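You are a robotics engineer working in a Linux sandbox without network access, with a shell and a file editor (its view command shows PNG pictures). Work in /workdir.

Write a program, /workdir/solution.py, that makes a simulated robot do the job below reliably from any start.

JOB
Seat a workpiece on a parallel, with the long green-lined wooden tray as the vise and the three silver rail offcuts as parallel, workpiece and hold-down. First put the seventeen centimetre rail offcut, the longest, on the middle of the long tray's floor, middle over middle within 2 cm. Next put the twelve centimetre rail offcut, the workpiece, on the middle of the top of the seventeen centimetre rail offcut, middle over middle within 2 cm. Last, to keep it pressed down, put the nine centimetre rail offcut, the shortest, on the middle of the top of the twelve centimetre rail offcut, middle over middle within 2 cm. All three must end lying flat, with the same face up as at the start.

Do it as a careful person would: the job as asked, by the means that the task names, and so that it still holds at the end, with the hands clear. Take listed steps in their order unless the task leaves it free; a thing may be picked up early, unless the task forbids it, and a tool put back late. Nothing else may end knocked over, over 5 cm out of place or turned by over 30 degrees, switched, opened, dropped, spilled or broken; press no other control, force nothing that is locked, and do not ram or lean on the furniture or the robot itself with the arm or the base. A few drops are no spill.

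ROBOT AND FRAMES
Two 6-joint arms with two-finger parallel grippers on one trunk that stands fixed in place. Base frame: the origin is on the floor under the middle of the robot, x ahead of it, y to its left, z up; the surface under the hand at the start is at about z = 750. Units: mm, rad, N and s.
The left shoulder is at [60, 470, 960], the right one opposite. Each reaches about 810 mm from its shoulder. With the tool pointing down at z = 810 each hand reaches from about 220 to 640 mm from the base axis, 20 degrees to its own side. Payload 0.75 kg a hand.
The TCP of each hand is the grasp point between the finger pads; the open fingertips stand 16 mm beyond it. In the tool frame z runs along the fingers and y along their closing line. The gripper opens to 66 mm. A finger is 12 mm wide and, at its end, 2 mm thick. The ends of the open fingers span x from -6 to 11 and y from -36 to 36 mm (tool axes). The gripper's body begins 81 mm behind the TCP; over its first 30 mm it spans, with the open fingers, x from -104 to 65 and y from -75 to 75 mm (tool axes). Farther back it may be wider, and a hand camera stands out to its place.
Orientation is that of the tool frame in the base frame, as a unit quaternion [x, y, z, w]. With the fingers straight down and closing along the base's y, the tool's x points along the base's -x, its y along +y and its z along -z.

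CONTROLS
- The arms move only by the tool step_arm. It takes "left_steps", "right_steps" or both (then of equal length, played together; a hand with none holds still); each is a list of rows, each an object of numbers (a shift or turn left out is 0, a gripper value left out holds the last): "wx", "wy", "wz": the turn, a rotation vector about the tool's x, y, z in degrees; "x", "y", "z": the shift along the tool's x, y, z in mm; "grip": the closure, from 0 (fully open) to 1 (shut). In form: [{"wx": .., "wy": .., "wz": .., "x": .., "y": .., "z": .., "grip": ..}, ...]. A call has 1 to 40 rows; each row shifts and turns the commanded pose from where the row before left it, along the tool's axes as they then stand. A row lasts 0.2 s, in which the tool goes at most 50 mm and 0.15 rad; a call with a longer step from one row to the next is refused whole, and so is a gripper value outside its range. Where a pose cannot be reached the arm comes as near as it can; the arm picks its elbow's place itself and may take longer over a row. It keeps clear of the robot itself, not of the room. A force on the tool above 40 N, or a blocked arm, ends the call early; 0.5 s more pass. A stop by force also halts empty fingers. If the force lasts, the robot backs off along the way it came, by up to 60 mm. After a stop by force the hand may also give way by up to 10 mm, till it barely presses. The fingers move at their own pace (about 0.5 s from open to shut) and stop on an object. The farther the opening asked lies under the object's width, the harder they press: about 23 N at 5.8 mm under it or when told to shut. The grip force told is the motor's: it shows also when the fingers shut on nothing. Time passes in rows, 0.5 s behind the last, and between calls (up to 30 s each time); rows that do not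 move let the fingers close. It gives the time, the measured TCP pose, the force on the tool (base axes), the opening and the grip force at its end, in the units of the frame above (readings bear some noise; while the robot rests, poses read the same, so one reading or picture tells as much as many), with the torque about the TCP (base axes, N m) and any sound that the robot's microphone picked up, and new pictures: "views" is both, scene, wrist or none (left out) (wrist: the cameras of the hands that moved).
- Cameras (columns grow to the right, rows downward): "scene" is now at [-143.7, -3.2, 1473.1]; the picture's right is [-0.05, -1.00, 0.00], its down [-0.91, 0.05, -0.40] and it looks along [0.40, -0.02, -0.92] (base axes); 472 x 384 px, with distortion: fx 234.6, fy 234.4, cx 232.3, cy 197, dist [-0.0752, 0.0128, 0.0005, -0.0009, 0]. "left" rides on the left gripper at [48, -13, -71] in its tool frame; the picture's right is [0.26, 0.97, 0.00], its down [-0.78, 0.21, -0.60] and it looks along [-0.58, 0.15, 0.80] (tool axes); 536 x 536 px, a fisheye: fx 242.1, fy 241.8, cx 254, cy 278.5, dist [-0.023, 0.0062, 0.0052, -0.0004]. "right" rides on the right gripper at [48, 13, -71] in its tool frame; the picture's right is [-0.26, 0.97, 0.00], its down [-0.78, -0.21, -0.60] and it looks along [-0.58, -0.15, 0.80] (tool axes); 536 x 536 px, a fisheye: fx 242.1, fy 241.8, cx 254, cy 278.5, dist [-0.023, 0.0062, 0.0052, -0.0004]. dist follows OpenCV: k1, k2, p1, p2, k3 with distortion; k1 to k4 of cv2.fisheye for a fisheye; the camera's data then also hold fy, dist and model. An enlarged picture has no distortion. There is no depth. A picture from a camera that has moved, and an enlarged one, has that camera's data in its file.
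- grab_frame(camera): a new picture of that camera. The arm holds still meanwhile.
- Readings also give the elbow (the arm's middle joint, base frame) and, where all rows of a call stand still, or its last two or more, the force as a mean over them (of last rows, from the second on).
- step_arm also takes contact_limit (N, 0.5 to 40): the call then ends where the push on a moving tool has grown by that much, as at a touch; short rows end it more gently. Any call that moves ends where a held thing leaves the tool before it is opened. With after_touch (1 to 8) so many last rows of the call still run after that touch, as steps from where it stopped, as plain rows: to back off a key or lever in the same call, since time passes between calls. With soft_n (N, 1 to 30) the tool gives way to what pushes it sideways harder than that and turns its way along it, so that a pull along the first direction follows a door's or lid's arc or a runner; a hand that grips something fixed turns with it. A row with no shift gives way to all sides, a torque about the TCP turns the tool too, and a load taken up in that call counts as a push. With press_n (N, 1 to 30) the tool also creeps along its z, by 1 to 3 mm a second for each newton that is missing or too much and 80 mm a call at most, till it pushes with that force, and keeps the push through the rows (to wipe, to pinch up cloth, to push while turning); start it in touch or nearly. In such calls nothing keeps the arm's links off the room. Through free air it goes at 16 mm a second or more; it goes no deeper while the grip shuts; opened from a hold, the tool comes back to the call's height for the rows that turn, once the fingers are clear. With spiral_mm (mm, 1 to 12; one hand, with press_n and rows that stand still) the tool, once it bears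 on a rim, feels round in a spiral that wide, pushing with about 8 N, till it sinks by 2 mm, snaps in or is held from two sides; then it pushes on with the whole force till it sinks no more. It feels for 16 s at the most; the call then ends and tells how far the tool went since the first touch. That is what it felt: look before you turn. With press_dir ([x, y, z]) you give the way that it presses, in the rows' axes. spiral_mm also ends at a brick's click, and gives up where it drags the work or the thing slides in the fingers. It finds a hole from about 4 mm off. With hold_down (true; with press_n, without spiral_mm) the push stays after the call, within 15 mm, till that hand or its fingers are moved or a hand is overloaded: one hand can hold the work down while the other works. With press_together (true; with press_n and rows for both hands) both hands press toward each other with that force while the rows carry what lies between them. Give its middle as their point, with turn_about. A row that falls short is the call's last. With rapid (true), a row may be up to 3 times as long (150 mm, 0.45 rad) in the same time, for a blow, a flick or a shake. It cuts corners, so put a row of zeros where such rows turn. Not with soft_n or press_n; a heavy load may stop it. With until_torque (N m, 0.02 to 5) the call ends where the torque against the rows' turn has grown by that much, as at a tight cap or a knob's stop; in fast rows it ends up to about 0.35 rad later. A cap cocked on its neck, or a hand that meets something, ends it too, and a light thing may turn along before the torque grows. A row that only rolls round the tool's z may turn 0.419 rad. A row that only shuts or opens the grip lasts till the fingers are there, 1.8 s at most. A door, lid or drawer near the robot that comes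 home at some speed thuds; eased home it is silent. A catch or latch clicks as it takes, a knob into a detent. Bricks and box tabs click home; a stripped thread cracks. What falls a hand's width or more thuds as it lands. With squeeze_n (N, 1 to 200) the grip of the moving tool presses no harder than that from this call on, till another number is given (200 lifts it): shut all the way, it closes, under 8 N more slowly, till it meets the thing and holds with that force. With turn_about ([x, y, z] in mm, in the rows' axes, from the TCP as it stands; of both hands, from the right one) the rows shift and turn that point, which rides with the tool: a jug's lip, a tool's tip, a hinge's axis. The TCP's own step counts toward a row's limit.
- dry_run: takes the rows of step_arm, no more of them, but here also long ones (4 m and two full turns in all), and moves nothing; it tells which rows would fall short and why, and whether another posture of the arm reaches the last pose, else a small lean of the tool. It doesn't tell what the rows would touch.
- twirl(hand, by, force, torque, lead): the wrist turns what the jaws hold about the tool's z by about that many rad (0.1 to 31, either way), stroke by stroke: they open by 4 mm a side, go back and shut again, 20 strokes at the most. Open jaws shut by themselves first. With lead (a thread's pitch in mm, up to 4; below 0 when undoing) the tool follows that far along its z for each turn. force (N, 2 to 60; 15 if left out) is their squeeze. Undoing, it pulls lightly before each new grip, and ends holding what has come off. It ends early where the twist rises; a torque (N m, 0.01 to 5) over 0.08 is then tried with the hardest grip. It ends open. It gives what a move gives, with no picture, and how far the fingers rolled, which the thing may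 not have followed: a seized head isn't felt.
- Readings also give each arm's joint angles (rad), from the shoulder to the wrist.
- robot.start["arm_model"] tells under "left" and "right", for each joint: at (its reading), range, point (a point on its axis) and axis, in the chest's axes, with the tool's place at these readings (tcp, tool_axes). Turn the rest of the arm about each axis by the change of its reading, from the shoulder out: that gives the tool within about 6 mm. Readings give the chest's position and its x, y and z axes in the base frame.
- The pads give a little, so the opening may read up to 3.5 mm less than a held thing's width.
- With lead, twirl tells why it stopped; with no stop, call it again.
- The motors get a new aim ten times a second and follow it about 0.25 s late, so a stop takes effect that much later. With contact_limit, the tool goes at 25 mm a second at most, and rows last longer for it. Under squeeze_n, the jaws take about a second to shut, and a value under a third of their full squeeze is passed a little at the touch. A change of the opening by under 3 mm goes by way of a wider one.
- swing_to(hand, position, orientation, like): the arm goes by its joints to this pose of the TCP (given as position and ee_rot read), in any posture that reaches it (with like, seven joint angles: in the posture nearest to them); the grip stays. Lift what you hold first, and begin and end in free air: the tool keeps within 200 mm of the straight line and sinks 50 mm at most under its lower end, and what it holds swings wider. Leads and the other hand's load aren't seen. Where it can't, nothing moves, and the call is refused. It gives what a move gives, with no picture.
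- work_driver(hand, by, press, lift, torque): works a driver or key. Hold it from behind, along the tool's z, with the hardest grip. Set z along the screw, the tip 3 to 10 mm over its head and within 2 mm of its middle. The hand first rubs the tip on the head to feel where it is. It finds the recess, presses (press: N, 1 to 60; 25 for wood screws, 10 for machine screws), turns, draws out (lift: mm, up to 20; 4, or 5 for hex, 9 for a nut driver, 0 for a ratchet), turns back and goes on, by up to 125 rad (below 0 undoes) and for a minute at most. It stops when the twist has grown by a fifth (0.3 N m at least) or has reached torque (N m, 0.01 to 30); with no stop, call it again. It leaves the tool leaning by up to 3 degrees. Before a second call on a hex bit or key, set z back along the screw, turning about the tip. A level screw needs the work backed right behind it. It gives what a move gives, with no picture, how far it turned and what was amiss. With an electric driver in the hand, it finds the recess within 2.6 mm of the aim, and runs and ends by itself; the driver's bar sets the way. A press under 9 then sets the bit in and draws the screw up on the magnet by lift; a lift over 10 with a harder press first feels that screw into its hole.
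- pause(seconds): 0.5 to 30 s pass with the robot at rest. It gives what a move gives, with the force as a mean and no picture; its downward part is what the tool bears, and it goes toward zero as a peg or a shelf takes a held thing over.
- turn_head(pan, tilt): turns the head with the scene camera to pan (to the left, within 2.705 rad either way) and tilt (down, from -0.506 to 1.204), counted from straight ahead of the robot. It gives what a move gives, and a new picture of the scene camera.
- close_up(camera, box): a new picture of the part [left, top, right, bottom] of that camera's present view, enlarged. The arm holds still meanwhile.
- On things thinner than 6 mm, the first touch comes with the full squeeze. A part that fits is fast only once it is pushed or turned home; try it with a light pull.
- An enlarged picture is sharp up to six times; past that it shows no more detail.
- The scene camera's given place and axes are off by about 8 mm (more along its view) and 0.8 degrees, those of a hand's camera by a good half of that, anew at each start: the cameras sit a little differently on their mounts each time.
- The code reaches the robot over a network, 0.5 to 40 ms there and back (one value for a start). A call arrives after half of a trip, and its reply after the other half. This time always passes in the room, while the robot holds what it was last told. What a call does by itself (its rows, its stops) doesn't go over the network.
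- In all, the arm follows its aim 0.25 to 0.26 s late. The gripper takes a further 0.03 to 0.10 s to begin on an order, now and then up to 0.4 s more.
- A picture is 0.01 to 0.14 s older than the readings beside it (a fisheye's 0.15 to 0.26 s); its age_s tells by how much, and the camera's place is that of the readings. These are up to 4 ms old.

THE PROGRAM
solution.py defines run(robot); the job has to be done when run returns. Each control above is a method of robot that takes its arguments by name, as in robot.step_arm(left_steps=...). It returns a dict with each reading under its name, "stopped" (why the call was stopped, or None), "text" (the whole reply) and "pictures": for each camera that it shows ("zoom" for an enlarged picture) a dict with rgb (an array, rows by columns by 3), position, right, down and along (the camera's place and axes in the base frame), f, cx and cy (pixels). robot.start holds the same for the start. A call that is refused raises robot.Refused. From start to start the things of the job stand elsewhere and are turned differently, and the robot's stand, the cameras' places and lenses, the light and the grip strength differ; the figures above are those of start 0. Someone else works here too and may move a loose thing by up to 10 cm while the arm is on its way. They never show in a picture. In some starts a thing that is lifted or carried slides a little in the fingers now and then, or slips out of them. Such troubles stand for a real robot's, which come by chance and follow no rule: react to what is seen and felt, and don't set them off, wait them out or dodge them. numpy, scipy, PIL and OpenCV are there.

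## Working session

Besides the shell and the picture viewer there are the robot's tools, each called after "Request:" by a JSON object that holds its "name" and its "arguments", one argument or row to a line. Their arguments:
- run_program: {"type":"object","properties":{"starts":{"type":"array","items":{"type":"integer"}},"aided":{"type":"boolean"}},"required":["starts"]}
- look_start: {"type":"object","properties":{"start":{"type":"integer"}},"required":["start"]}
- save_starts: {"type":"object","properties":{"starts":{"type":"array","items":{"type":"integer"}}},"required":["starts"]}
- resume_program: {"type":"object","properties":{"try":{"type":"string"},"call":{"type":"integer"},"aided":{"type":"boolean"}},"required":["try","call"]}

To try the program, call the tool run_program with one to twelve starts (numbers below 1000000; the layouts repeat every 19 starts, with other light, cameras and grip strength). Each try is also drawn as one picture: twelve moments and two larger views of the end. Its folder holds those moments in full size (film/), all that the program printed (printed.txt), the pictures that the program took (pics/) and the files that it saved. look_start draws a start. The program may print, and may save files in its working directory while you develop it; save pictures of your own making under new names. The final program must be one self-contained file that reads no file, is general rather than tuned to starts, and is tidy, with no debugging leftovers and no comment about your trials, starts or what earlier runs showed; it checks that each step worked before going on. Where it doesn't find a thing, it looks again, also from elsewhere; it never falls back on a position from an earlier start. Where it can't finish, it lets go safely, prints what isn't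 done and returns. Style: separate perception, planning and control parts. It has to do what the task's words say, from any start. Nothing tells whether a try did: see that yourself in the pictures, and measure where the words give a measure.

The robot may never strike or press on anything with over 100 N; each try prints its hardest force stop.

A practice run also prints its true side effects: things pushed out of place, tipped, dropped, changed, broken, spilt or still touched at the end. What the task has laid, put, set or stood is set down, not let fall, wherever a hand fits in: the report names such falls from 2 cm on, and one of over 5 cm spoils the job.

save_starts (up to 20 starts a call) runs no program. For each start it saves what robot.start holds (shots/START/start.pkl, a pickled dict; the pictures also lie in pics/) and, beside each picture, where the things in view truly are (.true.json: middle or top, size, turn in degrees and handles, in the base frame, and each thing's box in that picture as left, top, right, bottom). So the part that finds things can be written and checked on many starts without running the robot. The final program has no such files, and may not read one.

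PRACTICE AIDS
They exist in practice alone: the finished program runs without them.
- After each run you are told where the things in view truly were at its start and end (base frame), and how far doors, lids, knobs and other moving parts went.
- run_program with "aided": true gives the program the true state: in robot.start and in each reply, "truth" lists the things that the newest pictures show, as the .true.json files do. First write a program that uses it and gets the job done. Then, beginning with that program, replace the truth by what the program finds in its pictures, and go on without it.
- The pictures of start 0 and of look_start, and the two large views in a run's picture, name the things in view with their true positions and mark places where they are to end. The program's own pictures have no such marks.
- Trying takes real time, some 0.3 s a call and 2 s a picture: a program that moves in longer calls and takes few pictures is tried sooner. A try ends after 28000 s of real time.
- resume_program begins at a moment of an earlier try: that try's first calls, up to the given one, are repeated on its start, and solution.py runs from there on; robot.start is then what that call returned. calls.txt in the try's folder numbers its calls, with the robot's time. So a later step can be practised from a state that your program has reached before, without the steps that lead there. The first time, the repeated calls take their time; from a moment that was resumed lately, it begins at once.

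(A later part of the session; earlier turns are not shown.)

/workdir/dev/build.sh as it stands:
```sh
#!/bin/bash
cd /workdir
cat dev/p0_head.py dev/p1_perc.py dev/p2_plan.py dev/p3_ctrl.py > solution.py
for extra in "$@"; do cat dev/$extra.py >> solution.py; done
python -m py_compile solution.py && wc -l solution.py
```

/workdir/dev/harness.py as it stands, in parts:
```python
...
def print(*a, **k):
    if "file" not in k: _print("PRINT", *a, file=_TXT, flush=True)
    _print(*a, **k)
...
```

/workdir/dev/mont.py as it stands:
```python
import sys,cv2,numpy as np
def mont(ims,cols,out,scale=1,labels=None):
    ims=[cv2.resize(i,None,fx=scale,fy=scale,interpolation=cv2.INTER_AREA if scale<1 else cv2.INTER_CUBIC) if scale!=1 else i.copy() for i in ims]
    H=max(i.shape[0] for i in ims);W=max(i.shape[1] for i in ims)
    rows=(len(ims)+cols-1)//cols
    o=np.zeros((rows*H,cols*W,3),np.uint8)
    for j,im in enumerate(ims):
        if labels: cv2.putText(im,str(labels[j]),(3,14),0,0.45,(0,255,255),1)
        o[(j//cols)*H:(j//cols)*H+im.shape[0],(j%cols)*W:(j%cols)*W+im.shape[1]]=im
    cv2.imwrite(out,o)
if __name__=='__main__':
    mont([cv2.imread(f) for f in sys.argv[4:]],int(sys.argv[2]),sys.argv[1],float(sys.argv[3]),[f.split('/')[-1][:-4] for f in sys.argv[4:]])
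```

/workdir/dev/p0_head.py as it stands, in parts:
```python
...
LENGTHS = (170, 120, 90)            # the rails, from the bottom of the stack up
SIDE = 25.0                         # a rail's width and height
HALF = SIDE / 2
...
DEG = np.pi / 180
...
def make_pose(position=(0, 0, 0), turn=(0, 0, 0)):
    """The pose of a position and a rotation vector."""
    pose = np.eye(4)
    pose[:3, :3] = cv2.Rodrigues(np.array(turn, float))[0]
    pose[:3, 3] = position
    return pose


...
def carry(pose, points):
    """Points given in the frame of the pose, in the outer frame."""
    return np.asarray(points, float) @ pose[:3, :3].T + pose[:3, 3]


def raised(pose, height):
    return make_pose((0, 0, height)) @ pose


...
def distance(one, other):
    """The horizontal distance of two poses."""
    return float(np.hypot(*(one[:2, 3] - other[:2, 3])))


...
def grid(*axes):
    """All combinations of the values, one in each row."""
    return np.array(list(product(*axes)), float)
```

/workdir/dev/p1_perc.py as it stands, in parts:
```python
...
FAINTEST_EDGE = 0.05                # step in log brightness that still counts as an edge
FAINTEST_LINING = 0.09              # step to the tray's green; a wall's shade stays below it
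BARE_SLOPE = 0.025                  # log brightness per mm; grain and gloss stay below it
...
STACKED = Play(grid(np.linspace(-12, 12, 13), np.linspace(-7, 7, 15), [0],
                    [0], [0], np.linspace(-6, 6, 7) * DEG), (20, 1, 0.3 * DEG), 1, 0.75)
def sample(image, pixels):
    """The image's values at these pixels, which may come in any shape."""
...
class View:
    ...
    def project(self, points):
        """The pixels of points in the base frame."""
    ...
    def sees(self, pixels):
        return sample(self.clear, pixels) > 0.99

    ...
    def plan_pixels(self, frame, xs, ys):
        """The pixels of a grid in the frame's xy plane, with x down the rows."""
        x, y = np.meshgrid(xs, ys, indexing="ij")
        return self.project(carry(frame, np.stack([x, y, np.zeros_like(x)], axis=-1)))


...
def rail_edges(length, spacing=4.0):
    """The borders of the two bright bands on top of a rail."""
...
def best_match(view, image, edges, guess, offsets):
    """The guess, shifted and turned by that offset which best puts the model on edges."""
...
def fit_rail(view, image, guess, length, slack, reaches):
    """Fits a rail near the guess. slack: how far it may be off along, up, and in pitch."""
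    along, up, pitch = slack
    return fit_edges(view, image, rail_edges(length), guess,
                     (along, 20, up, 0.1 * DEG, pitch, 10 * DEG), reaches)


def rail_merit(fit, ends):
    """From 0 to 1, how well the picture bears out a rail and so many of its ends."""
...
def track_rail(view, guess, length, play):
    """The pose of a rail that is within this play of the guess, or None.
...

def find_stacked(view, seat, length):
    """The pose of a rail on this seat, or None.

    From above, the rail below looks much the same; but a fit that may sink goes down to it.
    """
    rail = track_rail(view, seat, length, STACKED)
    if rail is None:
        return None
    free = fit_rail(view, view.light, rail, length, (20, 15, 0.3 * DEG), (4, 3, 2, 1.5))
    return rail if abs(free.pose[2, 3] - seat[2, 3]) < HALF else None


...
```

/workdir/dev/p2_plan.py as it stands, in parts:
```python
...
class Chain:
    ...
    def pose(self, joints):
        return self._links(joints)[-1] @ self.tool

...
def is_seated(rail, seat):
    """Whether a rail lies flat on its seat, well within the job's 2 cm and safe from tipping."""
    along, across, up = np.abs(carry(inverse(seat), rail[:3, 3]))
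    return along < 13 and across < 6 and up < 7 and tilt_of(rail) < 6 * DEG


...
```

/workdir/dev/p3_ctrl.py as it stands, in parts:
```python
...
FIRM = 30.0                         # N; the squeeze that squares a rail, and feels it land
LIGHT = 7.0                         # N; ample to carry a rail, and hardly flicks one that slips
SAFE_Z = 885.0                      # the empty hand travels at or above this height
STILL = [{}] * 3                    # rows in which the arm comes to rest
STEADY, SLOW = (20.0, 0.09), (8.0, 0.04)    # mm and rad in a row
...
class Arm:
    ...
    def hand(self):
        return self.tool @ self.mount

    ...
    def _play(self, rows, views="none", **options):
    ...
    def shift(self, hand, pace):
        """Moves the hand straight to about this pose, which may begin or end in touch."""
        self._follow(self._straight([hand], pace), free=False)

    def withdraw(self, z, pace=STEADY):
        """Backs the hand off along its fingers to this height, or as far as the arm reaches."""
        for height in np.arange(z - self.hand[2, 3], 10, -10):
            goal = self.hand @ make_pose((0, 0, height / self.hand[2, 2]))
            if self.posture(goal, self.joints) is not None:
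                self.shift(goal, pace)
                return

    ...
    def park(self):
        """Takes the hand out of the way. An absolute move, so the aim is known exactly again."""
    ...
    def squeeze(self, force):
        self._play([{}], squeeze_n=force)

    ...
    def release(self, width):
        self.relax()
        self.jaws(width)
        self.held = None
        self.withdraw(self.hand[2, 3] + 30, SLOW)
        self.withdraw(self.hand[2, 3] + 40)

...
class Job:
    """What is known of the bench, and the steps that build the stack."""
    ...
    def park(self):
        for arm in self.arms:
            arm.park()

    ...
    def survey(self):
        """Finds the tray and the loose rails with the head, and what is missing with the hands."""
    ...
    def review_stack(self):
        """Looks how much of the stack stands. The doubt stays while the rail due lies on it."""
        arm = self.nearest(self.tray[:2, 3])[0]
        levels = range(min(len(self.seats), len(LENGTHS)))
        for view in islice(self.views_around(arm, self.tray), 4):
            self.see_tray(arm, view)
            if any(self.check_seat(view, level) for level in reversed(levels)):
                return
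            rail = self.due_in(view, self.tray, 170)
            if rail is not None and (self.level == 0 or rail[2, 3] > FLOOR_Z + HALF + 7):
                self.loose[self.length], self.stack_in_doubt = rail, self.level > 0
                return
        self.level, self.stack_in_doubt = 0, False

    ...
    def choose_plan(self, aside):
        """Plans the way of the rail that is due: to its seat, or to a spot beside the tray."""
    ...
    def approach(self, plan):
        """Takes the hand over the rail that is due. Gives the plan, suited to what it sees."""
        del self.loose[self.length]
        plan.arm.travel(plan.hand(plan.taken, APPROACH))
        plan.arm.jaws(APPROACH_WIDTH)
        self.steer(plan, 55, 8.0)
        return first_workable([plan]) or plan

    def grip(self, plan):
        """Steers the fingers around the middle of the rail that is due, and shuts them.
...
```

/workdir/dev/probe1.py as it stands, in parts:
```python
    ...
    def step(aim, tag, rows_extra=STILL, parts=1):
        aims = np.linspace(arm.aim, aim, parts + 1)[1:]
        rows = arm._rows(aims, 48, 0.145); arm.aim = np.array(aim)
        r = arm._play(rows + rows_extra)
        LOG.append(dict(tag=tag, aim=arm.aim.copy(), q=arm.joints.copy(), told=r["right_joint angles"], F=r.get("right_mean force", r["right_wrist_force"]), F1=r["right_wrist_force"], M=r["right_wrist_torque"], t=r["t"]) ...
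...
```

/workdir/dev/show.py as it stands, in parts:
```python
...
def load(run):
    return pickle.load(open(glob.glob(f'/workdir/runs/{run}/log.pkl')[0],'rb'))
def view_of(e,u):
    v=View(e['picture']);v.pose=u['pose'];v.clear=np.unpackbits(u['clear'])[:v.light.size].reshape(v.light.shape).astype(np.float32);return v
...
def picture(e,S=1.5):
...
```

```bash
cd /workdir; python - <<'E'
import sys; sys.path.insert(0,'dev')
from show import *
L=load('022_start25'); ims=[]
for i in (88,):
    e=L[i]; S=5
    u=[u for u in e['uses'] if u['kind']=='track'][0];v=view_of(e,u)
    px=v.project(carry(u['fit'],grid((-100,100),(-30,30),(0,12))))
    a,b=np.clip(px.min(0)-10,0,535),np.clip(px.max(0)+10,0,535);a=(a*S).astype(int);b=(b*S).astype(int)
    raw=cv2.resize(e['picture']['rgb'][...,::-1],None,fx=S,fy=S,interpolation=cv2.INTER_CUBIC); m=picture(e,S)
    for im in (raw,m): ims.append(im[a[1]:b[1],a[0]:b[0]])
    print(v.pose[:3,3])
cv2.imwrite('dev/a.png',np.hstack(ims))
E
cat dev/t12.py
```

```text
[ 370.9 -183.3 1030.3]
from show import *
from multiprocessing import Pool
cv2.setNumThreads(1)
NM={170:'seventeen',120:'twelve',90:'nine'}
runs=sorted(p.split('/')[-2] for p in glob.glob('/workdir/runs/0*/log.pkl') if p.split('/')[-2]>='009')
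def one(run):
    L=load(run);out=[]
    for i,e in enumerate(L[:60]):
        us=[u for u in e['uses'] if u['kind']=='tray' and u['result'] is not None]
        if not us or any(u.get('held') for u in e['uses']) or e['picture'].get('model')!='fisheye': continue
        u=us[-1];v=view_of(e,u);tray=u['result'];T=u['truth']
        if 'capture' not in T: continue
        c=np.array(T['capture']['centre'])
        top=-1
        for lv,l in enumerate(LENGTHS):
            t=T.get(NM[l])
            if t and np.hypot(*(np.array(t['centre'])-c)[:2])<20 and abs(t['centre'][2]-767.5-25*lv)<3: top=lv
            else: break
        for lv,l in enumerate(LENGTHS):
            if lv<top: continue
            g=tray@make_pose((0,0,HALF+25*lv));row=[]
            for im in (v.light,v.outline):
                st=g,best_match(v,im,rail_edges(l),g,STACKED.offsets)
                f=max((fit_rail(v,im,s,l,STACKED.slack,(3,2,1.5)) for s in st),key=lambda f:rail_merit(f,1)+.1*rail_merit(f,2))
                h=fit_rail(v,im,f.pose,l,(20,15,.3*DEG),(4,3,2,1.5))
                row.append([rail_merit(f,1),f.support['side'],f.support['slot'],min(f.support['front'],f.support['back']),(inverse(g)@h.pose)[2,3],h.support['side']])
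            out.append((run,i,lv,top,round(v.pose[2,3]-780-25*lv),np.array(row)))
    return out
with Pool(2) as p: R=sum(p.map(one,runs,1),[])
np.set_printoptions(precision=2,suppress=True,linewidth=200)
for name,sel in (('true',[r for r in R if r[2]==r[3]]),('false',[r for r in R if r[2]>r[3]])):
    A=np.array([r[5] for r in sel]);print(name,len(sel))
    for k in (0,1): print(' ',['light','outline'][k],'min',A[:,k].min(0),'p5',np.percentile(A[:,k],5,axis=0),'max',A[:,k].max(0))
    for r in sorted(sel,key=lambda r:r[5][0,0]*(1 if name=='true' else -1))[:10]: print('   ',r[:5],*r[5])
print('false with small sink:')
for r in sorted([r for r in R if r[2]>r[3] and abs(r[5][0,4])<17 and r[5][0,0]>0],key=lambda r:-r[5][0,0])[:10]: print('   ',r[:5],*r[5])
```

View /workdir/dev/a.png

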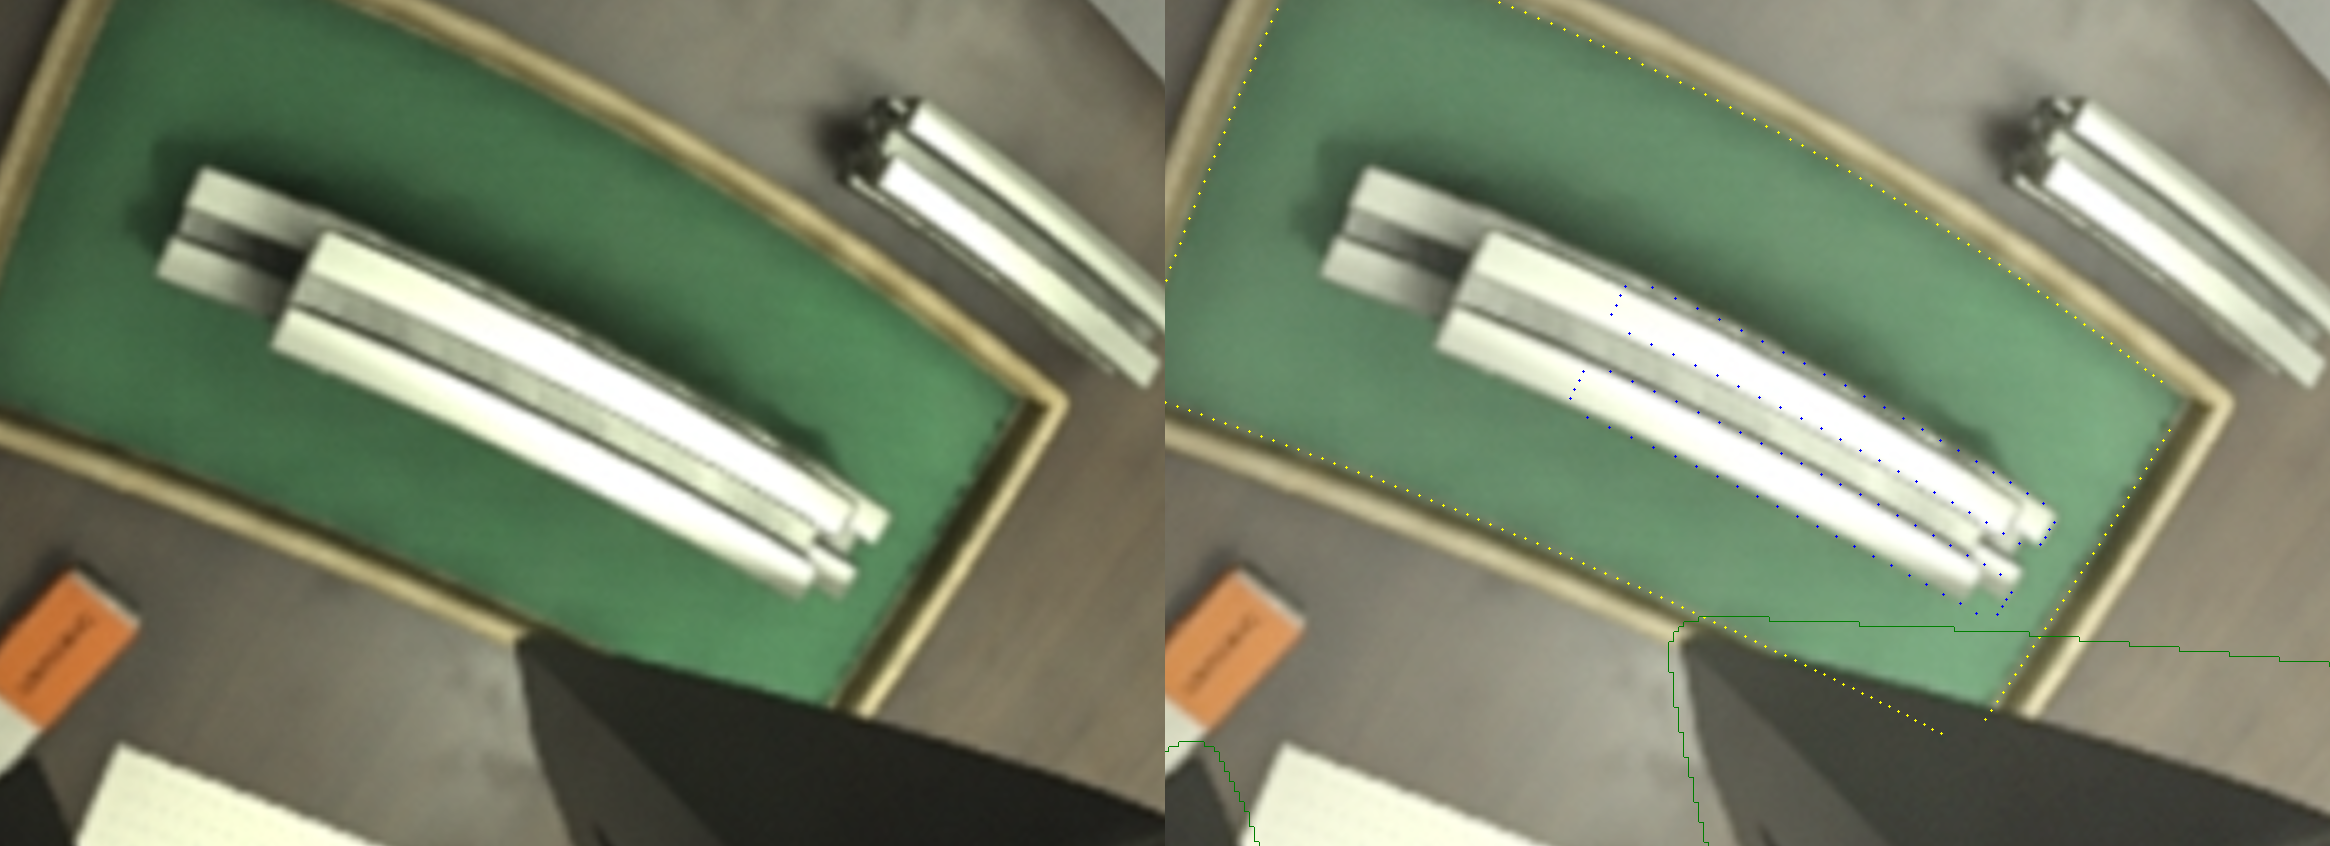

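```bash
cd /workdir; cat > dev/probe3.py <<'E'


# ---- dev probe: the least squeeze that carries a rail (15 mm over the table)
def run(robot):
    job = Job(robot); job.survey()
    for level, name in ((0, "seventeen"), (2, "nine")):
        job.level = level; job.seats = [make_pose((0, 0, HALF + SIDE * n)) for n in range(3)]
        plan = job.approach(job.choose_plan(False)); arm = plan.arm; job.grip(plan); s = arm.side
        arm.withdraw(arm.hand[2, 3] + 18, SLOW)
        for force in (7, 5, 4, 3, 2.5, 2, 1.5, 1):
            arm.squeeze(force)
            try:
                r = arm._play([{"z": -15}, {"z": 15}, {"y": 12}, {"y": -12}, {"x": 15}, {"x": -15}] + STILL * 2, views="wrist")
            except Trouble as t:
                print(force, t); break
            t = [t for t in r["truth"] if t["name"].startswith(name)][0]
            print(name, force, "w", r[s + "_width"], "N", r[s + "_finger_force"], "hand-rail", round(r[s + "_position"][2] - t["centre"][2], 1), t["centre"], t.get("tilt"))
        arm.squeeze(30); arm.shift(plan.hand(plan.taken, 5), SLOW); arm.release(40); job.park()
E
dev/build.sh probe3
```

```text
1481 solution.py
```

Request:
{"name": "run_program", "arguments": {
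  "starts": [1,2],
  "aided": true
}}

```text
start 1: the program ran to its end; ended at 152 s after 92 calls; force stops 0; side effects: none; picture: runs/023_start1/film.png
truly, at the start (base frame, mm): seventeen centimetre rail offcut middle [243.0, -123.0, 763.0], turned 0.0 degrees; capture tray top [333.0, -27.0, 755.0], turned -180.0 degrees; twelve centimetre rail offcut middle [384.0, -399.0, 763.0], turned -90.0 degrees; nine centimetre rail offcut middle [405.0, 224.0, 763.0], turned -90.0 degrees; capture tray middle [333.0, -27.0, 758.0], turned -180.0 degrees; clock start button middle [521.0, -298.0, 771.0], slid to -0.0 (shut 0.0, open 3.0); clock reset button middle [521.0, -337.0, 771.0], slid to -0.0 (shut 0.0, open 3.0); clock minutes button middle [521.0, -259.0, 771.0], slid to -0.0 (shut 0.0, open 3.0); clock rocker middle [569.0, -320.0, 813.0], turned to -6.0 degrees (shut -6.0, open 6.0); clock power switch middle [521.0, -385.0, 772.0], slid to 14.0 (shut 0.0, open 14.0); chess clock middle [563.0, -320.0, 779.0], turned -90.0 degrees; eraser middle [515.0, -185.0, 756.0], turned -15.0 degrees; score card middle [560.0, -90.0, 750.0], turned -86.0 degrees; sponge middle [550.0, 215.0, 766.0]; battery lid middle [610.0, -320.0, 778.0], turned to -0.0 degrees (shut 0.0, open 88.0); rubber stamp middle [670.0, 40.0, 789.0], turned -80.0 degrees
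truly, at the end (base frame, mm): seventeen centimetre rail offcut middle [242.0, -127.0, 763.0], turned 0.0 degrees; capture tray top [333.0, -27.0, 755.0], turned -180.0 degrees; twelve centimetre rail offcut middle [384.0, -399.0, 763.0], turned -90.0 degrees; nine centimetre rail offcut middle [410.0, 218.0, 763.0], turned -92.0 degrees; weighing tray middle [430.0, 370.0, 758.0], turned -90.0 degrees; clock rocker middle [569.0, -320.0, 813.0], turned to -6.0 degrees (shut -6.0, open 6.0); chess clock middle [563.0, -320.0, 779.0], turned -90.0 degrees; kitchen scale tare button middle [564.0, 315.0, 769.0], slid to -0.0 (shut 0.0, open 2.0); sponge middle [550.0, 215.0, 766.0]; battery lid middle [610.0, -320.0, 778.0], turned to -0.0 degrees (shut 0.0, open 88.0); eraser middle [515.0, -185.0, 756.0], turned -15.0 degrees; black king middle [608.0, -613.0, 834.0], turned -96.0 degrees; kitchen scale middle [650.0, 370.0, 759.0], turned -90.0 degrees; black pawn middle [663.0, -562.0, 813.0], turned -90.0 degrees
truly, parts that move: clock start button slides from 0 (shut) to 3 (open) mm: -0 at the start, -0 to -0 on the way, -0 at the end; clock reset button slides from 0 (shut) to 3 (open) mm: -0 at the start, -0 to -0 on the way, -0 at the end; clock minutes button slides from 0 (shut) to 3 (open) mm: -0 at the start, -0 to -0 on the way, -0 at the end; clock rocker turns from -6 (shut) to 6 (open) degrees: -6 at the start, -6 to -6 on the way, -6 at the end; clock power switch slides from 0 (shut) to 14 (open) mm: 14 at the start, 14 to 14 on the way, 14 at the end; battery lid turns from 0 (shut) to 88 (open) degrees: -0 at the start, -0 to -0 on the way, -0 at the end; kitchen scale tare button slides from 0 (shut) to 2 (open) mm: -0 at the start, -0 to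 -0 on the way, -0 at the end; battery lid catch slides from 0 (shut) to 9 (open) mm: 0 at the start, 0 to 0 on the way, 0 at the end
seventeen 7 w 25.0 N 7.2 hand-rail 12.7 [246.0, -124.0, 787.0] 1
seventeen 5 w 25.1 N 4.4 hand-rail 12.2 [245.0, -121.0, 791.0] 1
seventeen 4 w 25.1 N 4.4 hand-rail 12.4 [247.0, -119.0, 793.0] 1
seventeen 3 w 25.1 N 4.4 hand-rail 11.9 [247.0, -117.0, 793.0] 2
seventeen 2.5 w 25.1 N 2.0 hand-rail 12.3 [246.0, -122.0, 790.0] 1
seventeen 2 w 25.1 N 2.3 hand-rail 12.1 [246.0, -121.0, 791.0] 1
seventeen 1.5 w 25.1 N 2.2 hand-rail 12.6 [246.0, -119.0, 791.0] 1
seventeen 1 w 25.1 N 1.6 hand-rail 12.1 [247.0, -121.0, 791.0] 1
nine 7 w 25.2 N 7.2 hand-rail 9.4 [402.0, 223.0, 787.0] 1
nine 5 w 25.3 N 4.7 hand-rail 9.1 [402.0, 222.0, 788.0] 1
nine 4 w 25.3 N 4.3 hand-rail 9.3 [402.0, 222.0, 788.0] 1
nine 3 w 25.3 N 4.9 hand-rail 9.1 [402.0, 221.0, 788.0] 1
nine 2.5 w 25.7 N 1.8 hand-rail 12.3 [402.0, 222.0, 785.0] 1
nine 2 w 25.7 N 1.8 hand-rail 12.2 [401.0, 223.0, 784.0] 1
nine 1.5 w 25.7 N 2.6 hand-rail 12.2 [402.0, 221.0, 785.0] 1
nine 1 w 25.7 N 2.2 hand-rail 12.0 [403.0, 222.0, 785.0] 1

start 2: the program ran to its end; ended at 153 s after 96 calls; force stops 0; side effects: none; picture: runs/023_start2/film.png
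truly, at the start (base frame, mm): seventeen centimetre rail offcut middle [323.0, -74.0, 763.0], turned 0.0 degrees; capture tray top [491.0, -25.0, 755.0], turned -2.0 degrees; twelve centimetre rail offcut middle [404.0, -244.0, 763.0], turned -90.0 degrees; nine centimetre rail offcut middle [432.0, 181.0, 763.0], turned -90.0 degrees; clock rocker middle [619.0, -320.0, 813.0], turned to -6.0 degrees (shut -6.0, open 6.0); clock start button middle [571.0, -298.0, 771.0], slid to -0.0 (shut 0.0, open 3.0); clock reset button middle [571.0, -337.0, 771.0], slid to -0.0 (shut 0.0, open 3.0); clock minutes button middle [571.0, -259.0, 771.0], slid to -0.0 (shut 0.0, open 3.0); clock power switch middle [571.0, -385.0, 772.0], slid to 14.0 (shut 0.0, open 14.0); chess clock middle [613.0, -320.0, 779.0], turned -90.0 degrees; eraser middle [565.0, -185.0, 756.0], turned -15.0 degrees; battery lid middle [660.0, -320.0, 778.0], turned to -0.0 degrees (shut 0.0, open 88.0); battery lid catch middle [666.0, -358.0, 781.0], slid to 0.0 (shut 0.0, open 9.0); capture tray middle [491.0, -25.0, 758.0], turned -2.0 degrees; score card middle [610.0, -90.0, 750.0], turned -86.0 degrees; sponge middle [600.0, 215.0, 766.0]
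truly, at the end (base frame, mm): seventeen centimetre rail offcut middle [326.0, -77.0, 763.0], turned 0.0 degrees; capture tray top [491.0, -25.0, 755.0], turned -2.0 degrees; twelve centimetre rail offcut middle [404.0, -244.0, 763.0], turned -90.0 degrees; nine centimetre rail offcut middle [433.0, 181.0, 763.0], turned -90.0 degrees; weighing tray middle [480.0, 370.0, 758.0], turned -90.0 degrees; clock rocker middle [619.0, -320.0, 813.0], turned to -6.0 degrees (shut -6.0, open 6.0); kitchen scale tare button middle [614.0, 315.0, 769.0], slid to -0.0 (shut 0.0, open 2.0); chess clock middle [613.0, -320.0, 779.0], turned -90.0 degrees; sponge middle [600.0, 215.0, 766.0]; eraser middle [565.0, -185.0, 756.0], turned -15.0 degrees
truly, parts that move: clock rocker turns from -6 (shut) to 6 (open) degrees: -6 at the start, -6 to -6 on the way, -6 at the end; clock start button slides from 0 (shut) to 3 (open) mm: -0 at the start, -0 to -0 on the way, -0 at the end; clock reset button slides from 0 (shut) to 3 (open) mm: -0 at the start, -0 to -0 on the way, -0 at the end; clock minutes button slides from 0 (shut) to 3 (open) mm: -0 at the start, -0 to -0 on the way, -0 at the end; clock power switch slides from 0 (shut) to 14 (open) mm: 14 at the start, 14 to 14 on the way, 14 at the end; battery lid turns from 0 (shut) to 88 (open) degrees: -0 at the start, -0 to -0 on the way, -0 at the end; battery lid catch slides from 0 (shut) to 9 (open) mm: 0 at the start, 0 to 0 on the way, 0 at the end; kitchen scale tare button slides from 0 (shut) to 2 (open) mm: -0 at the start, -0 to -0 on the way, -0 at the end
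seventeen 7 w 25.2 N 7.4 hand-rail 8.2 [326.0, -81.0, 786.0] 0
seventeen 5 w 25.5 N 4.3 hand-rail 8.7 [327.0, -81.0, 787.0] 1
seventeen 4 w 25.5 N 4.6 hand-rail 8.5 [326.0, -81.0, 787.0] 1
seventeen 3 w 25.5 N 4.4 hand-rail 8.8 [326.0, -81.0, 787.0] 1
seventeen 2.5 w 25.5 N 2.2 hand-rail 8.6 [327.0, -80.0, 788.0] 2
seventeen 2 w 25.5 N 2.2 hand-rail 8.4 [326.0, -81.0, 787.0] 2
seventeen 1.5 w 25.5 N 2.4 hand-rail 8.1 [325.0, -81.0, 787.0] 1
seventeen 1 w 25.5 N 2.2 hand-rail 8.5 [327.0, -80.0, 788.0] 2
nine 7 w 25.1 N 7.6 hand-rail 7.2 [433.0, 179.0, 787.0] 1
nine 5 w 25.2 N 4.6 hand-rail 7.2 [432.0, 180.0, 786.0] 1
nine 4 w 25.2 N 4.8 hand-rail 6.9 [432.0, 179.0, 787.0] 1
nine 3 w 25.2 N 2.3 hand-rail 7.3 [432.0, 179.0, 787.0] 1
nine 2.5 w 25.2 N 2.5 hand-rail 7.1 [432.0, 179.0, 788.0] 1
nine 2 w 25.2 N 2.7 hand-rail 6.6 [432.0, 180.0, 788.0] 1
nine 1.5 w 25.2 N 2.4 hand-rail 6.9 [433.0, 180.0, 789.0] 1
nine 1 w 25.2 N 2.5 hand-rail 6.5 [432.0, 179.0, 789.0] 1
```

```bash
cd /workdir/dev; cat > t23.py <<'E'
from show import *
from multiprocessing import Pool
cv2.setNumThreads(1)
NM={170:'seventeen',120:'twelve',90:'nine'}
runs=sorted(p.split('/')[-2] for p in glob.glob('/workdir/runs/0*/log.pkl') if p.split('/')[-2]>='009')
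def one(run):
    L=load(run);out=[]
    for i,e in enumerate(L):
        us=[u for u in e['uses'] if u['kind']=='tray' and u['result'] is not None]
        if not us or any(u.get('held') for u in e['uses']) or e['picture'].get('model')!='fisheye': continue
        u=us[-1];v=view_of(e,u);tray=u['result'];T=u['truth']
        if 'capture' not in T: continue
        c=np.array(T['capture']['centre']); top=-1
        for lv,l in enumerate(LENGTHS):
            t=T.get(NM[l])
            if t and np.hypot(*(np.array(t['centre'])-c)[:2])<12 and abs(t['centre'][2]-767.5-25*lv)<2: top=lv
            else: break
        if any(T.get(NM[l]) and np.hypot(*(np.array(T[NM[l]]['centre'])-c)[:2])<60 for l in LENGTHS[top+1:]): continue
        for lv,l in enumerate(LENGTHS):
            if lv<top or lv>top+1: continue
            for dx in ((0,) if lv==top else (0,-5,5)):
                g=tray@make_pose((dx,0,HALF+25*lv))
                match=best_match(v,v.light,rail_edges(l),g,STACKED.offsets)
                fs=[fit_rail(v,v.light,s,l,STACKED.slack,r) for s,r in ((g,(3,2,1.5)),(match,(3,2,1.5)),(g,()))]
                f=max(fs,key=lambda f:10*rail_merit(f,1)+rail_merit(f,2))
                o=fit_rail(v,v.outline,f.pose,l,STACKED.slack,(1.5,))
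                h=fit_rail(v,v.light,f.pose,l,(20,15,.3*DEG),(4,3,2,1.5))
                def worst(f): return min([f.support[n] for n in('front','back') if f.shown[n]>.4]+[1])
                out.append((run,i,lv,top,round(v.pose[2,3]-780-25*lv),is_seated(f.pose,g),np.array([rail_merit(f,1),f.support['side'],f.support['slot'],worst(f),worst(o),min(f.shown['front'],f.shown['back']),h.pose[2,3]-g[2,3]])))
    return out
with Pool(2) as p: R=sum(p.map(one,runs,1),[])
pickle.dump(R,open('t23.pkl','wb'))
np.set_printoptions(precision=2,suppress=True,linewidth=200)
print('merit side slot worstend worstend_outline shown sink')
Tt=[r for r in R if r[2]==r[3]];F=[r for r in R if r[2]>r[3]]
print('true',len(Tt),'false',len(F), 'true rejected now',sum(not(r[5] and r[6][0]>.75 and abs(r[6][6])<12.5) for r in Tt))
for r in sorted(Tt,key=lambda r:r[6][4]+r[6][3])[:14]: print('  T',*r)
for r in sorted(Tt,key=lambda r:r[6][0])[:6]: print('  t',*r)
for r in sorted([r for r in F if r[6][0]>.7],key=lambda r:abs(r[6][6]))[:22]: print('  F',*r)
E
time python t23.py
```

```text
merit side slot worstend worstend_outline shown sink
true 305 false 1236 true rejected now 4
  T 012_start9 46 2 2 129 True [0.94 0.9  0.95 0.   0.   1.   0.56]
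  T 018_start20 65 1 1 188 True [0.98 0.97 1.   0.   0.   1.   3.28]
  T 018_start24 43 1 1 185 True [ 0.93  0.91  0.9   0.    0.    1.   -3.15]
  T 019_start21 61 2 2 113 True [0.97 0.93 1.   0.   0.   1.   1.56]
  T 022_start15 46 0 0 219 True [0.92 0.93 0.83 0.   0.   1.   3.08]
  T 022_start25 70 1 1 141 True [ 1.    1.    1.    0.    0.    1.   -0.72]
  T 018_start20 61 1 1 188 True [0.96 0.91 0.98 0.12 0.   1.   4.16]
  T 019_start25 49 2 2 167 True [  0.     0.45   0.38   0.     0.12   1.   -12.03]
  T 020_start21 96 2 2 111 True [0.97 0.93 1.   0.   0.12 1.   1.34]
  T 020_start20 46 1 1 190 True [0.95 0.93 0.93 0.12 0.12 1.   4.22]
  T 009_start0 31 1 1 132 True [ 0.95  1.    0.83  0.25  0.25  1.   -0.69]
  T 009_start0 44 1 1 137 True [ 0.95  1.    0.83  0.25  0.25  1.   -0.54]
  T 011_start0 31 1 1 141 True [ 0.95  1.    0.83  0.25  0.25  1.   -0.5 ]
  T 014_start11 20 1 1 134 True [ 0.99  1.    0.98  0.25  0.25  1.   -0.24]
  t 019_start25 48 2 2 123 True [ 0.    0.38  0.45  0.25  0.25  1.   -4.15]
  t 019_start25 49 2 2 167 True [  0.     0.45   0.38   0.     0.12   1.   -12.03]
  t 020_start21 28 0 0 199 True [ 0.78  0.89  0.43  0.25  0.25  1.   -0.58]
  t 017_start35 26 1 1 193 True [0.8  0.71 0.97 0.25 0.25 1.   7.9 ]
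  t 017_start35 25 1 1 141 True [ 0.8   0.76  0.9   0.62  0.62  1.   -0.22]
  t 020_start21 88 1 1 207 True [ 0.86  1.    0.52  1.    1.    1.   -0.39]
  F 022_start35 71 2 1 164 True [ 0.73  0.69  0.67  0.    0.    1.   -1.43]
  F 022_start35 71 2 1 164 True [ 0.73  0.69  0.67  0.    0.    1.   -1.44]
  F 020_start35 98 2 1 164 True [0.73 0.71 0.64 0.   0.   1.   2.15]
  F 020_start35 98 2 1 164 True [0.75 0.74 0.67 0.   0.   1.   2.18]
  F 022_start35 71 2 1 164 True [ 0.73  0.79  0.74  0.    0.    1.   -4.77]
  F 018_start22 55 2 1 167 True [0.72 0.69 0.64 0.   0.   1.   4.92]
  F 018_start22 55 2 1 167 True [0.71 0.67 0.64 0.   0.   1.   4.94]
  F 018_start22 55 2 1 167 True [0.72 0.69 0.64 0.   0.   1.   4.96]
  F 022_start25 88 2 1 201 True [ 0.83  0.83  1.    0.    0.    1.   -7.16]
  F 022_start25 88 2 1 201 False [ 0.96  0.9   1.    0.    0.    1.   -8.93]
  F 022_start25 88 2 1 201 True [ 0.96  0.9   1.    0.    0.    1.   -9.25]
  F 022_start25 54 1 0 255 False [  1.     1.     1.     0.12   0.12   1.   -13.64]
  F 022_start25 60 1 0 257 False [  1.     1.     1.     0.     0.     1.   -13.79]
  F 022_start25 60 1 0 257 True [  1.     1.     1.     0.     0.     1.   -14.13]
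  F 022_start25 54 1 0 255 True [  1.     1.     1.     0.     0.     1.   -14.49]
  F 022_start35 47 1 0 219 True [  0.95   0.89   1.     0.     0.     0.5  -14.83]
  F 022_start35 47 1 0 219 True [  0.96   0.91   1.     0.     0.     0.5  -14.85]
  F 022_start35 47 1 0 219 False [  0.96   0.91   1.     0.     0.     0.5  -14.91]
  F 020_start21 82 2 1 213 False [  0.74   0.5    1.     0.12   0.12   1.   -19.68]
  F 022_start15 114 1 0 231 False [  0.84   0.66   1.     0.     0.     1.   -19.87]
  F 017_start14 21 1 0 189 True [  0.8    0.6    0.93   0.     0.     1.   -20.24]
  F 017_start14 21 1 0 189 True [  0.8    0.6    0.93   0.     0.     1.   -20.25]
real	1m38.929s
user	3m7.257s
sys	0m4.690s
```

```bash
cd /workdir/dev; python - <<'E'
s=open('t23.py').read()
s=s.replace("                def worst(f):","""                def step(f):
                    r=[9]
                    for end in (-l/2,l/2):
                        px=v.plan_pixels(raised(f.pose,HALF),end+np.arange(-5,5.1,.5),(-10,-8,-6,6,8,10))
                        p=sample(v.light,px).mean(1)
                        if v.sees(px).all(): r.append(np.abs(p[4:]-p[:-4]).max())
                    return min(r)
                def worst(f):""").replace("worst(o),min","step(f),min")
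s=s.replace("sorted(Tt,key=lambda r:r[6][4]+r[6][3])","sorted(Tt,key=lambda r:r[6][4])").replace("sorted([r for r in F if r[6][0]>.7],key=lambda r:abs(r[6][6]))[:22]","sorted([r for r in F if r[6][0]>.7 and abs(r[6][6])<22],key=lambda r:-r[6][4])[:32]")
open('t23.py','w').write(s)
E
python t23.py
```

```text
merit side slot worstend worstend_outline shown sink
true 305 false 1236 true rejected now 4
  T 022_start15 57 0 0 217 True [0.96 0.98 0.89 0.25 0.04 1.   0.22]
  T 019_start25 49 2 2 167 True [  0.     0.45   0.38   0.     0.05   1.   -12.03]
  T 022_start15 46 0 0 219 True [0.92 0.93 0.83 0.   0.05 1.   3.08]
  T 012_start9 46 2 2 129 True [0.94 0.9  0.95 0.   0.05 1.   0.56]
  T 020_start21 28 0 0 199 True [ 0.78  0.89  0.43  0.25  0.06  1.   -0.58]
  T 022_start15 68 0 0 242 True [ 0.97  0.98  0.95  0.38  0.06  1.   -1.45]
  T 022_start15 56 0 0 244 True [0.97 0.96 0.96 0.38 0.07 1.   2.25]
  T 022_start23 67 1 1 194 True [0.93 1.   0.78 0.25 0.09 1.   5.01]
  T 020_start21 55 1 1 215 True [0.99 0.98 1.   0.88 0.1  1.   1.32]
  T 022_start15 69 0 0 219 True [ 0.96  0.98  0.9   0.75  0.1   1.   -0.77]
  T 017_start35 26 1 1 193 True [0.8  0.71 0.97 0.25 0.11 1.   7.9 ]
  T 022_start35 63 1 1 138 True [ 0.97  1.    1.    0.25  0.11  1.   -0.33]
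  T 022_start22 42 1 1 135 True [ 0.95  0.98  0.86  0.5   0.11  1.   -0.18]
  T 022_start15 45 0 0 220 True [ 0.96  0.95  0.94  0.75  0.11  1.   -1.26]
  t 019_start25 48 2 2 123 True [ 0.    0.38  0.45  0.25  0.28  1.   -4.15]
  t 019_start25 49 2 2 167 True [  0.     0.45   0.38   0.     0.05   1.   -12.03]
  t 020_start21 28 0 0 199 True [ 0.78  0.89  0.43  0.25  0.06  1.   -0.58]
  t 017_start35 26 1 1 193 True [0.8  0.71 0.97 0.25 0.11 1.   7.9 ]
  t 017_start35 25 1 1 141 True [ 0.8   0.76  0.9   0.62  0.16  1.   -0.22]
  t 020_start21 88 1 1 207 True [ 0.86  1.    0.52  1.    0.18  1.   -0.39]
  F 022_start35 71 2 1 164 True [ 0.73  0.79  0.74  0.    0.02  1.   -4.77]
  F 022_start22 61 2 1 198 True [  0.74   0.5    1.     0.12   0.02   1.   -20.29]
  F 022_start25 60 1 0 257 False [  1.     1.     1.     0.     0.02   1.   -13.79]
  F 017_start14 14 1 0 188 True [  0.83   0.62   1.     0.     0.02   1.   -20.54]
  F 017_start14 14 1 0 188 True [  0.83   0.62   1.     0.     0.02   1.   -20.34]
  F 017_start14 14 1 0 188 True [  0.84   0.66   1.     0.     0.02   1.   -20.43]
  F 022_start25 88 2 1 201 True [ 0.96  0.9   1.    0.    0.02  1.   -9.25]
  F 022_start25 88 2 1 201 False [ 0.96  0.9   1.    0.    0.02  1.   -8.93]
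  F 022_start25 54 1 0 255 False [  1.     1.     1.     0.12   0.02   1.   -13.64]
  F 020_start21 82 2 1 213 False [  0.74   0.5    1.     0.12   0.01   1.   -19.68]
  F 022_start25 88 2 1 201 True [ 0.83  0.83  1.    0.    0.01  1.   -7.16]
  F 018_start22 55 2 1 167 True [0.71 0.67 0.64 0.   0.01 1.   4.94]
  F 018_start22 55 2 1 167 True [0.72 0.69 0.64 0.   0.01 1.   4.92]
  F 018_start22 55 2 1 167 True [0.72 0.69 0.64 0.   0.01 1.   4.96]
  F 022_start15 114 1 0 231 False [  0.79   0.53   1.     0.     0.01   1.   -20.83]
  F 022_start15 114 1 0 231 False [  0.79   0.53   1.     0.     0.01   1.   -20.86]
  F 017_start14 21 1 0 189 True [  0.8    0.6    0.91   0.     0.01   1.   -20.28]
  F 022_start35 71 2 1 164 True [ 0.73  0.69  0.67  0.    0.01  1.   -1.43]
  F 022_start35 71 2 1 164 True [ 0.73  0.69  0.67  0.    0.01  1.   -1.44]
  F 017_start14 21 1 0 189 True [  0.8    0.6    0.93   0.     0.01   1.   -20.24]
  F 017_start14 21 1 0 189 True [  0.8    0.6    0.93   0.     0.01   1.   -20.25]
  F 022_start35 47 1 0 219 True [  0.95   0.89   1.     0.     0.01   0.5  -14.83]
  F 022_start15 114 1 0 231 False [  0.84   0.66   1.     0.     0.01   1.   -19.87]
  F 022_start35 47 1 0 219 False [  0.96   0.91   1.     0.     0.01   0.5  -14.91]
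  F 022_start35 47 1 0 219 True [  0.96   0.91   1.     0.     0.01   0.5  -14.85]
  F 020_start35 98 2 1 164 True [0.75 0.74 0.67 0.   0.01 1.   2.18]
  F 020_start35 98 2 1 164 True [0.73 0.71 0.64 0.   0.01 1.   2.15]
  F 017_start35 42 2 1 163 True [  0.73   0.67   0.69   0.     0.01   1.   -20.86]
  F 017_start35 42 2 1 163 True [  0.72   0.64   0.69   0.     0.01   1.   -21.41]
  F 022_start25 60 1 0 257 True [  1.     1.     1.     0.     0.     1.   -14.13]
  F 022_start25 54 1 0 255 True [  1.     1.     1.     0.     0.     1.   -14.49]
```

```bash
cd /workdir; cat > dev/ed.py <<'E'
def sub(path, a, b):
    path='/workdir/dev/'+{'h':'p0_head','p':'p1_perc','l':'p2_plan','c':'p3_ctrl'}.get(path,path)+'.py'
    s=open(path).read(); assert s.count(a)==1,(s.count(a),a); open(path,'w').write(s.replace(a,b))
E
cd dev; python - <<'E'
from ed import sub
sub('p','''FAINTEST_LINING =''','''FAINTEST_END = 0.035                # step at a rail's end over another rail; gloss stays below it
FAINTEST_LINING =''')
sub('p','''def find_stacked(view, seat, length):
    """The pose of a rail on this seat, or None.

    From above, the rail below looks much the same; but a fit that may sink goes down to it.
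    """
    rail = track_rail(view, seat, length, STACKED)
    if rail is None:
        return None
''','''def shows_ends(view, rail, length):
    """Whether some edge, bright or dark, crosses a rail's top near each of its ends in view."""
    for end in (-length / 2, length / 2):
        pixels = view.plan_pixels(raised(rail, HALF), end + np.arange(-5, 6), (-10, -8, -6, 6, 8, 10))
        profile = sample(view.outline, pixels).mean(axis=1)
        if view.sees(pixels).all() and np.abs(profile[2:] - profile[:-2]).max() < FAINTEST_END:
            return False
    return True


def find_stacked(view, seat, length):
    """The pose of a rail on this seat, or None.

    From above, the rail below looks much the same; but it runs on where this one would end,
    and a fit that may sink goes down to it.
    """
    rail = track_rail(view, seat, length, STACKED)
    if rail is None or not shows_ends(view, rail, length):
        return None
''')
sub('c','''        levels = range(min(len(self.seats), len(LENGTHS)))
''','''        levels = [level for level, length in enumerate(LENGTHS[:len(self.seats)])
                  if distance(self.loose.get(length, self.tray), self.tray) < 40]
''')
sub('c','LIGHT = 7.0 ','LIGHT = 2.5 ')
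s=open('t23.py').read()
a=s.index("                def step(f):");b=s.index("                def worst(f):")
s=s[:a]+'''                def step(f):
                    r=[9]
                    for end in (-l/2,l/2):
                        px=v.plan_pixels(raised(f.pose,HALF),end+np.arange(-5,6),(-10,-8,-6,6,8,10))
                        p=sample(v.outline,px).mean(1)
                        if v.sees(px).all(): r.append(np.abs(p[2:]-p[:-2]).max())
                    return min(r)
'''+s[b:]
open('t23.py','w').write(s.replace('precision=2','precision=3').replace('[:32]','[:8]').replace('[:14]','[:8]'))
E
python t23.py; cd ..; dev/build.sh harness
```

```text
merit side slot worstend worstend_outline shown sink
true 305 false 1236 true rejected now 4
  T 022_start15 57 0 0 217 True [0.956 0.976 0.89  0.25  0.036 1.    0.224]
  T 022_start15 46 0 0 219 True [0.916 0.927 0.829 0.    0.048 1.    3.077]
  T 019_start25 49 2 2 167 True [  0.      0.452   0.381   0.      0.05    1.    -12.033]
  T 012_start9 46 2 2 129 True [0.943 0.905 0.952 0.    0.054 1.    0.563]
  T 020_start21 28 0 0 199 True [ 0.779  0.89   0.427  0.25   0.054  1.    -0.58 ]
  T 022_start15 68 0 0 242 True [ 0.974  0.976  0.951  0.375  0.065  1.    -1.45 ]
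  T 022_start15 56 0 0 244 True [0.973 0.963 0.963 0.375 0.066 1.    2.253]
  T 022_start23 67 1 1 194 True [0.933 1.    0.776 0.25  0.088 1.    5.014]
  t 019_start25 48 2 2 123 True [ 0.     0.381  0.452  0.25   0.28   1.    -4.15 ]
  t 019_start25 49 2 2 167 True [  0.      0.452   0.381   0.      0.05    1.    -12.033]
  t 020_start21 28 0 0 199 True [ 0.779  0.89   0.427  0.25   0.054  1.    -0.58 ]
  t 017_start35 26 1 1 193 True [0.795 0.707 0.966 0.25  0.107 1.    7.904]
  t 017_start35 25 1 1 141 True [ 0.798  0.759  0.897  0.625  0.151  1.    -0.219]
  t 020_start21 88 1 1 207 True [ 0.855  1.     0.517  1.     0.173  1.    -0.386]
  F 022_start35 71 2 1 164 True [ 0.731  0.786  0.738  0.     0.021  1.    -4.766]
  F 022_start22 61 2 1 198 True [  0.744   0.5     1.      0.125   0.019   1.    -20.291]
  F 022_start25 60 1 0 257 False [  1.      1.      1.      0.      0.018   1.    -13.789]
  F 017_start14 14 1 0 188 True [  0.829   0.621   1.      0.      0.018   1.    -20.545]
  F 017_start14 14 1 0 188 True [  0.829   0.621   1.      0.      0.018   1.    -20.335]
  F 017_start14 14 1 0 188 True [  0.845   0.655   1.      0.      0.017   1.    -20.427]
  F 022_start25 88 2 1 201 True [ 0.957  0.905  1.     0.     0.016  1.    -9.247]
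  F 022_start25 88 2 1 201 False [ 0.957  0.905  1.     0.     0.016  1.    -8.929]
1573 solution.py
```

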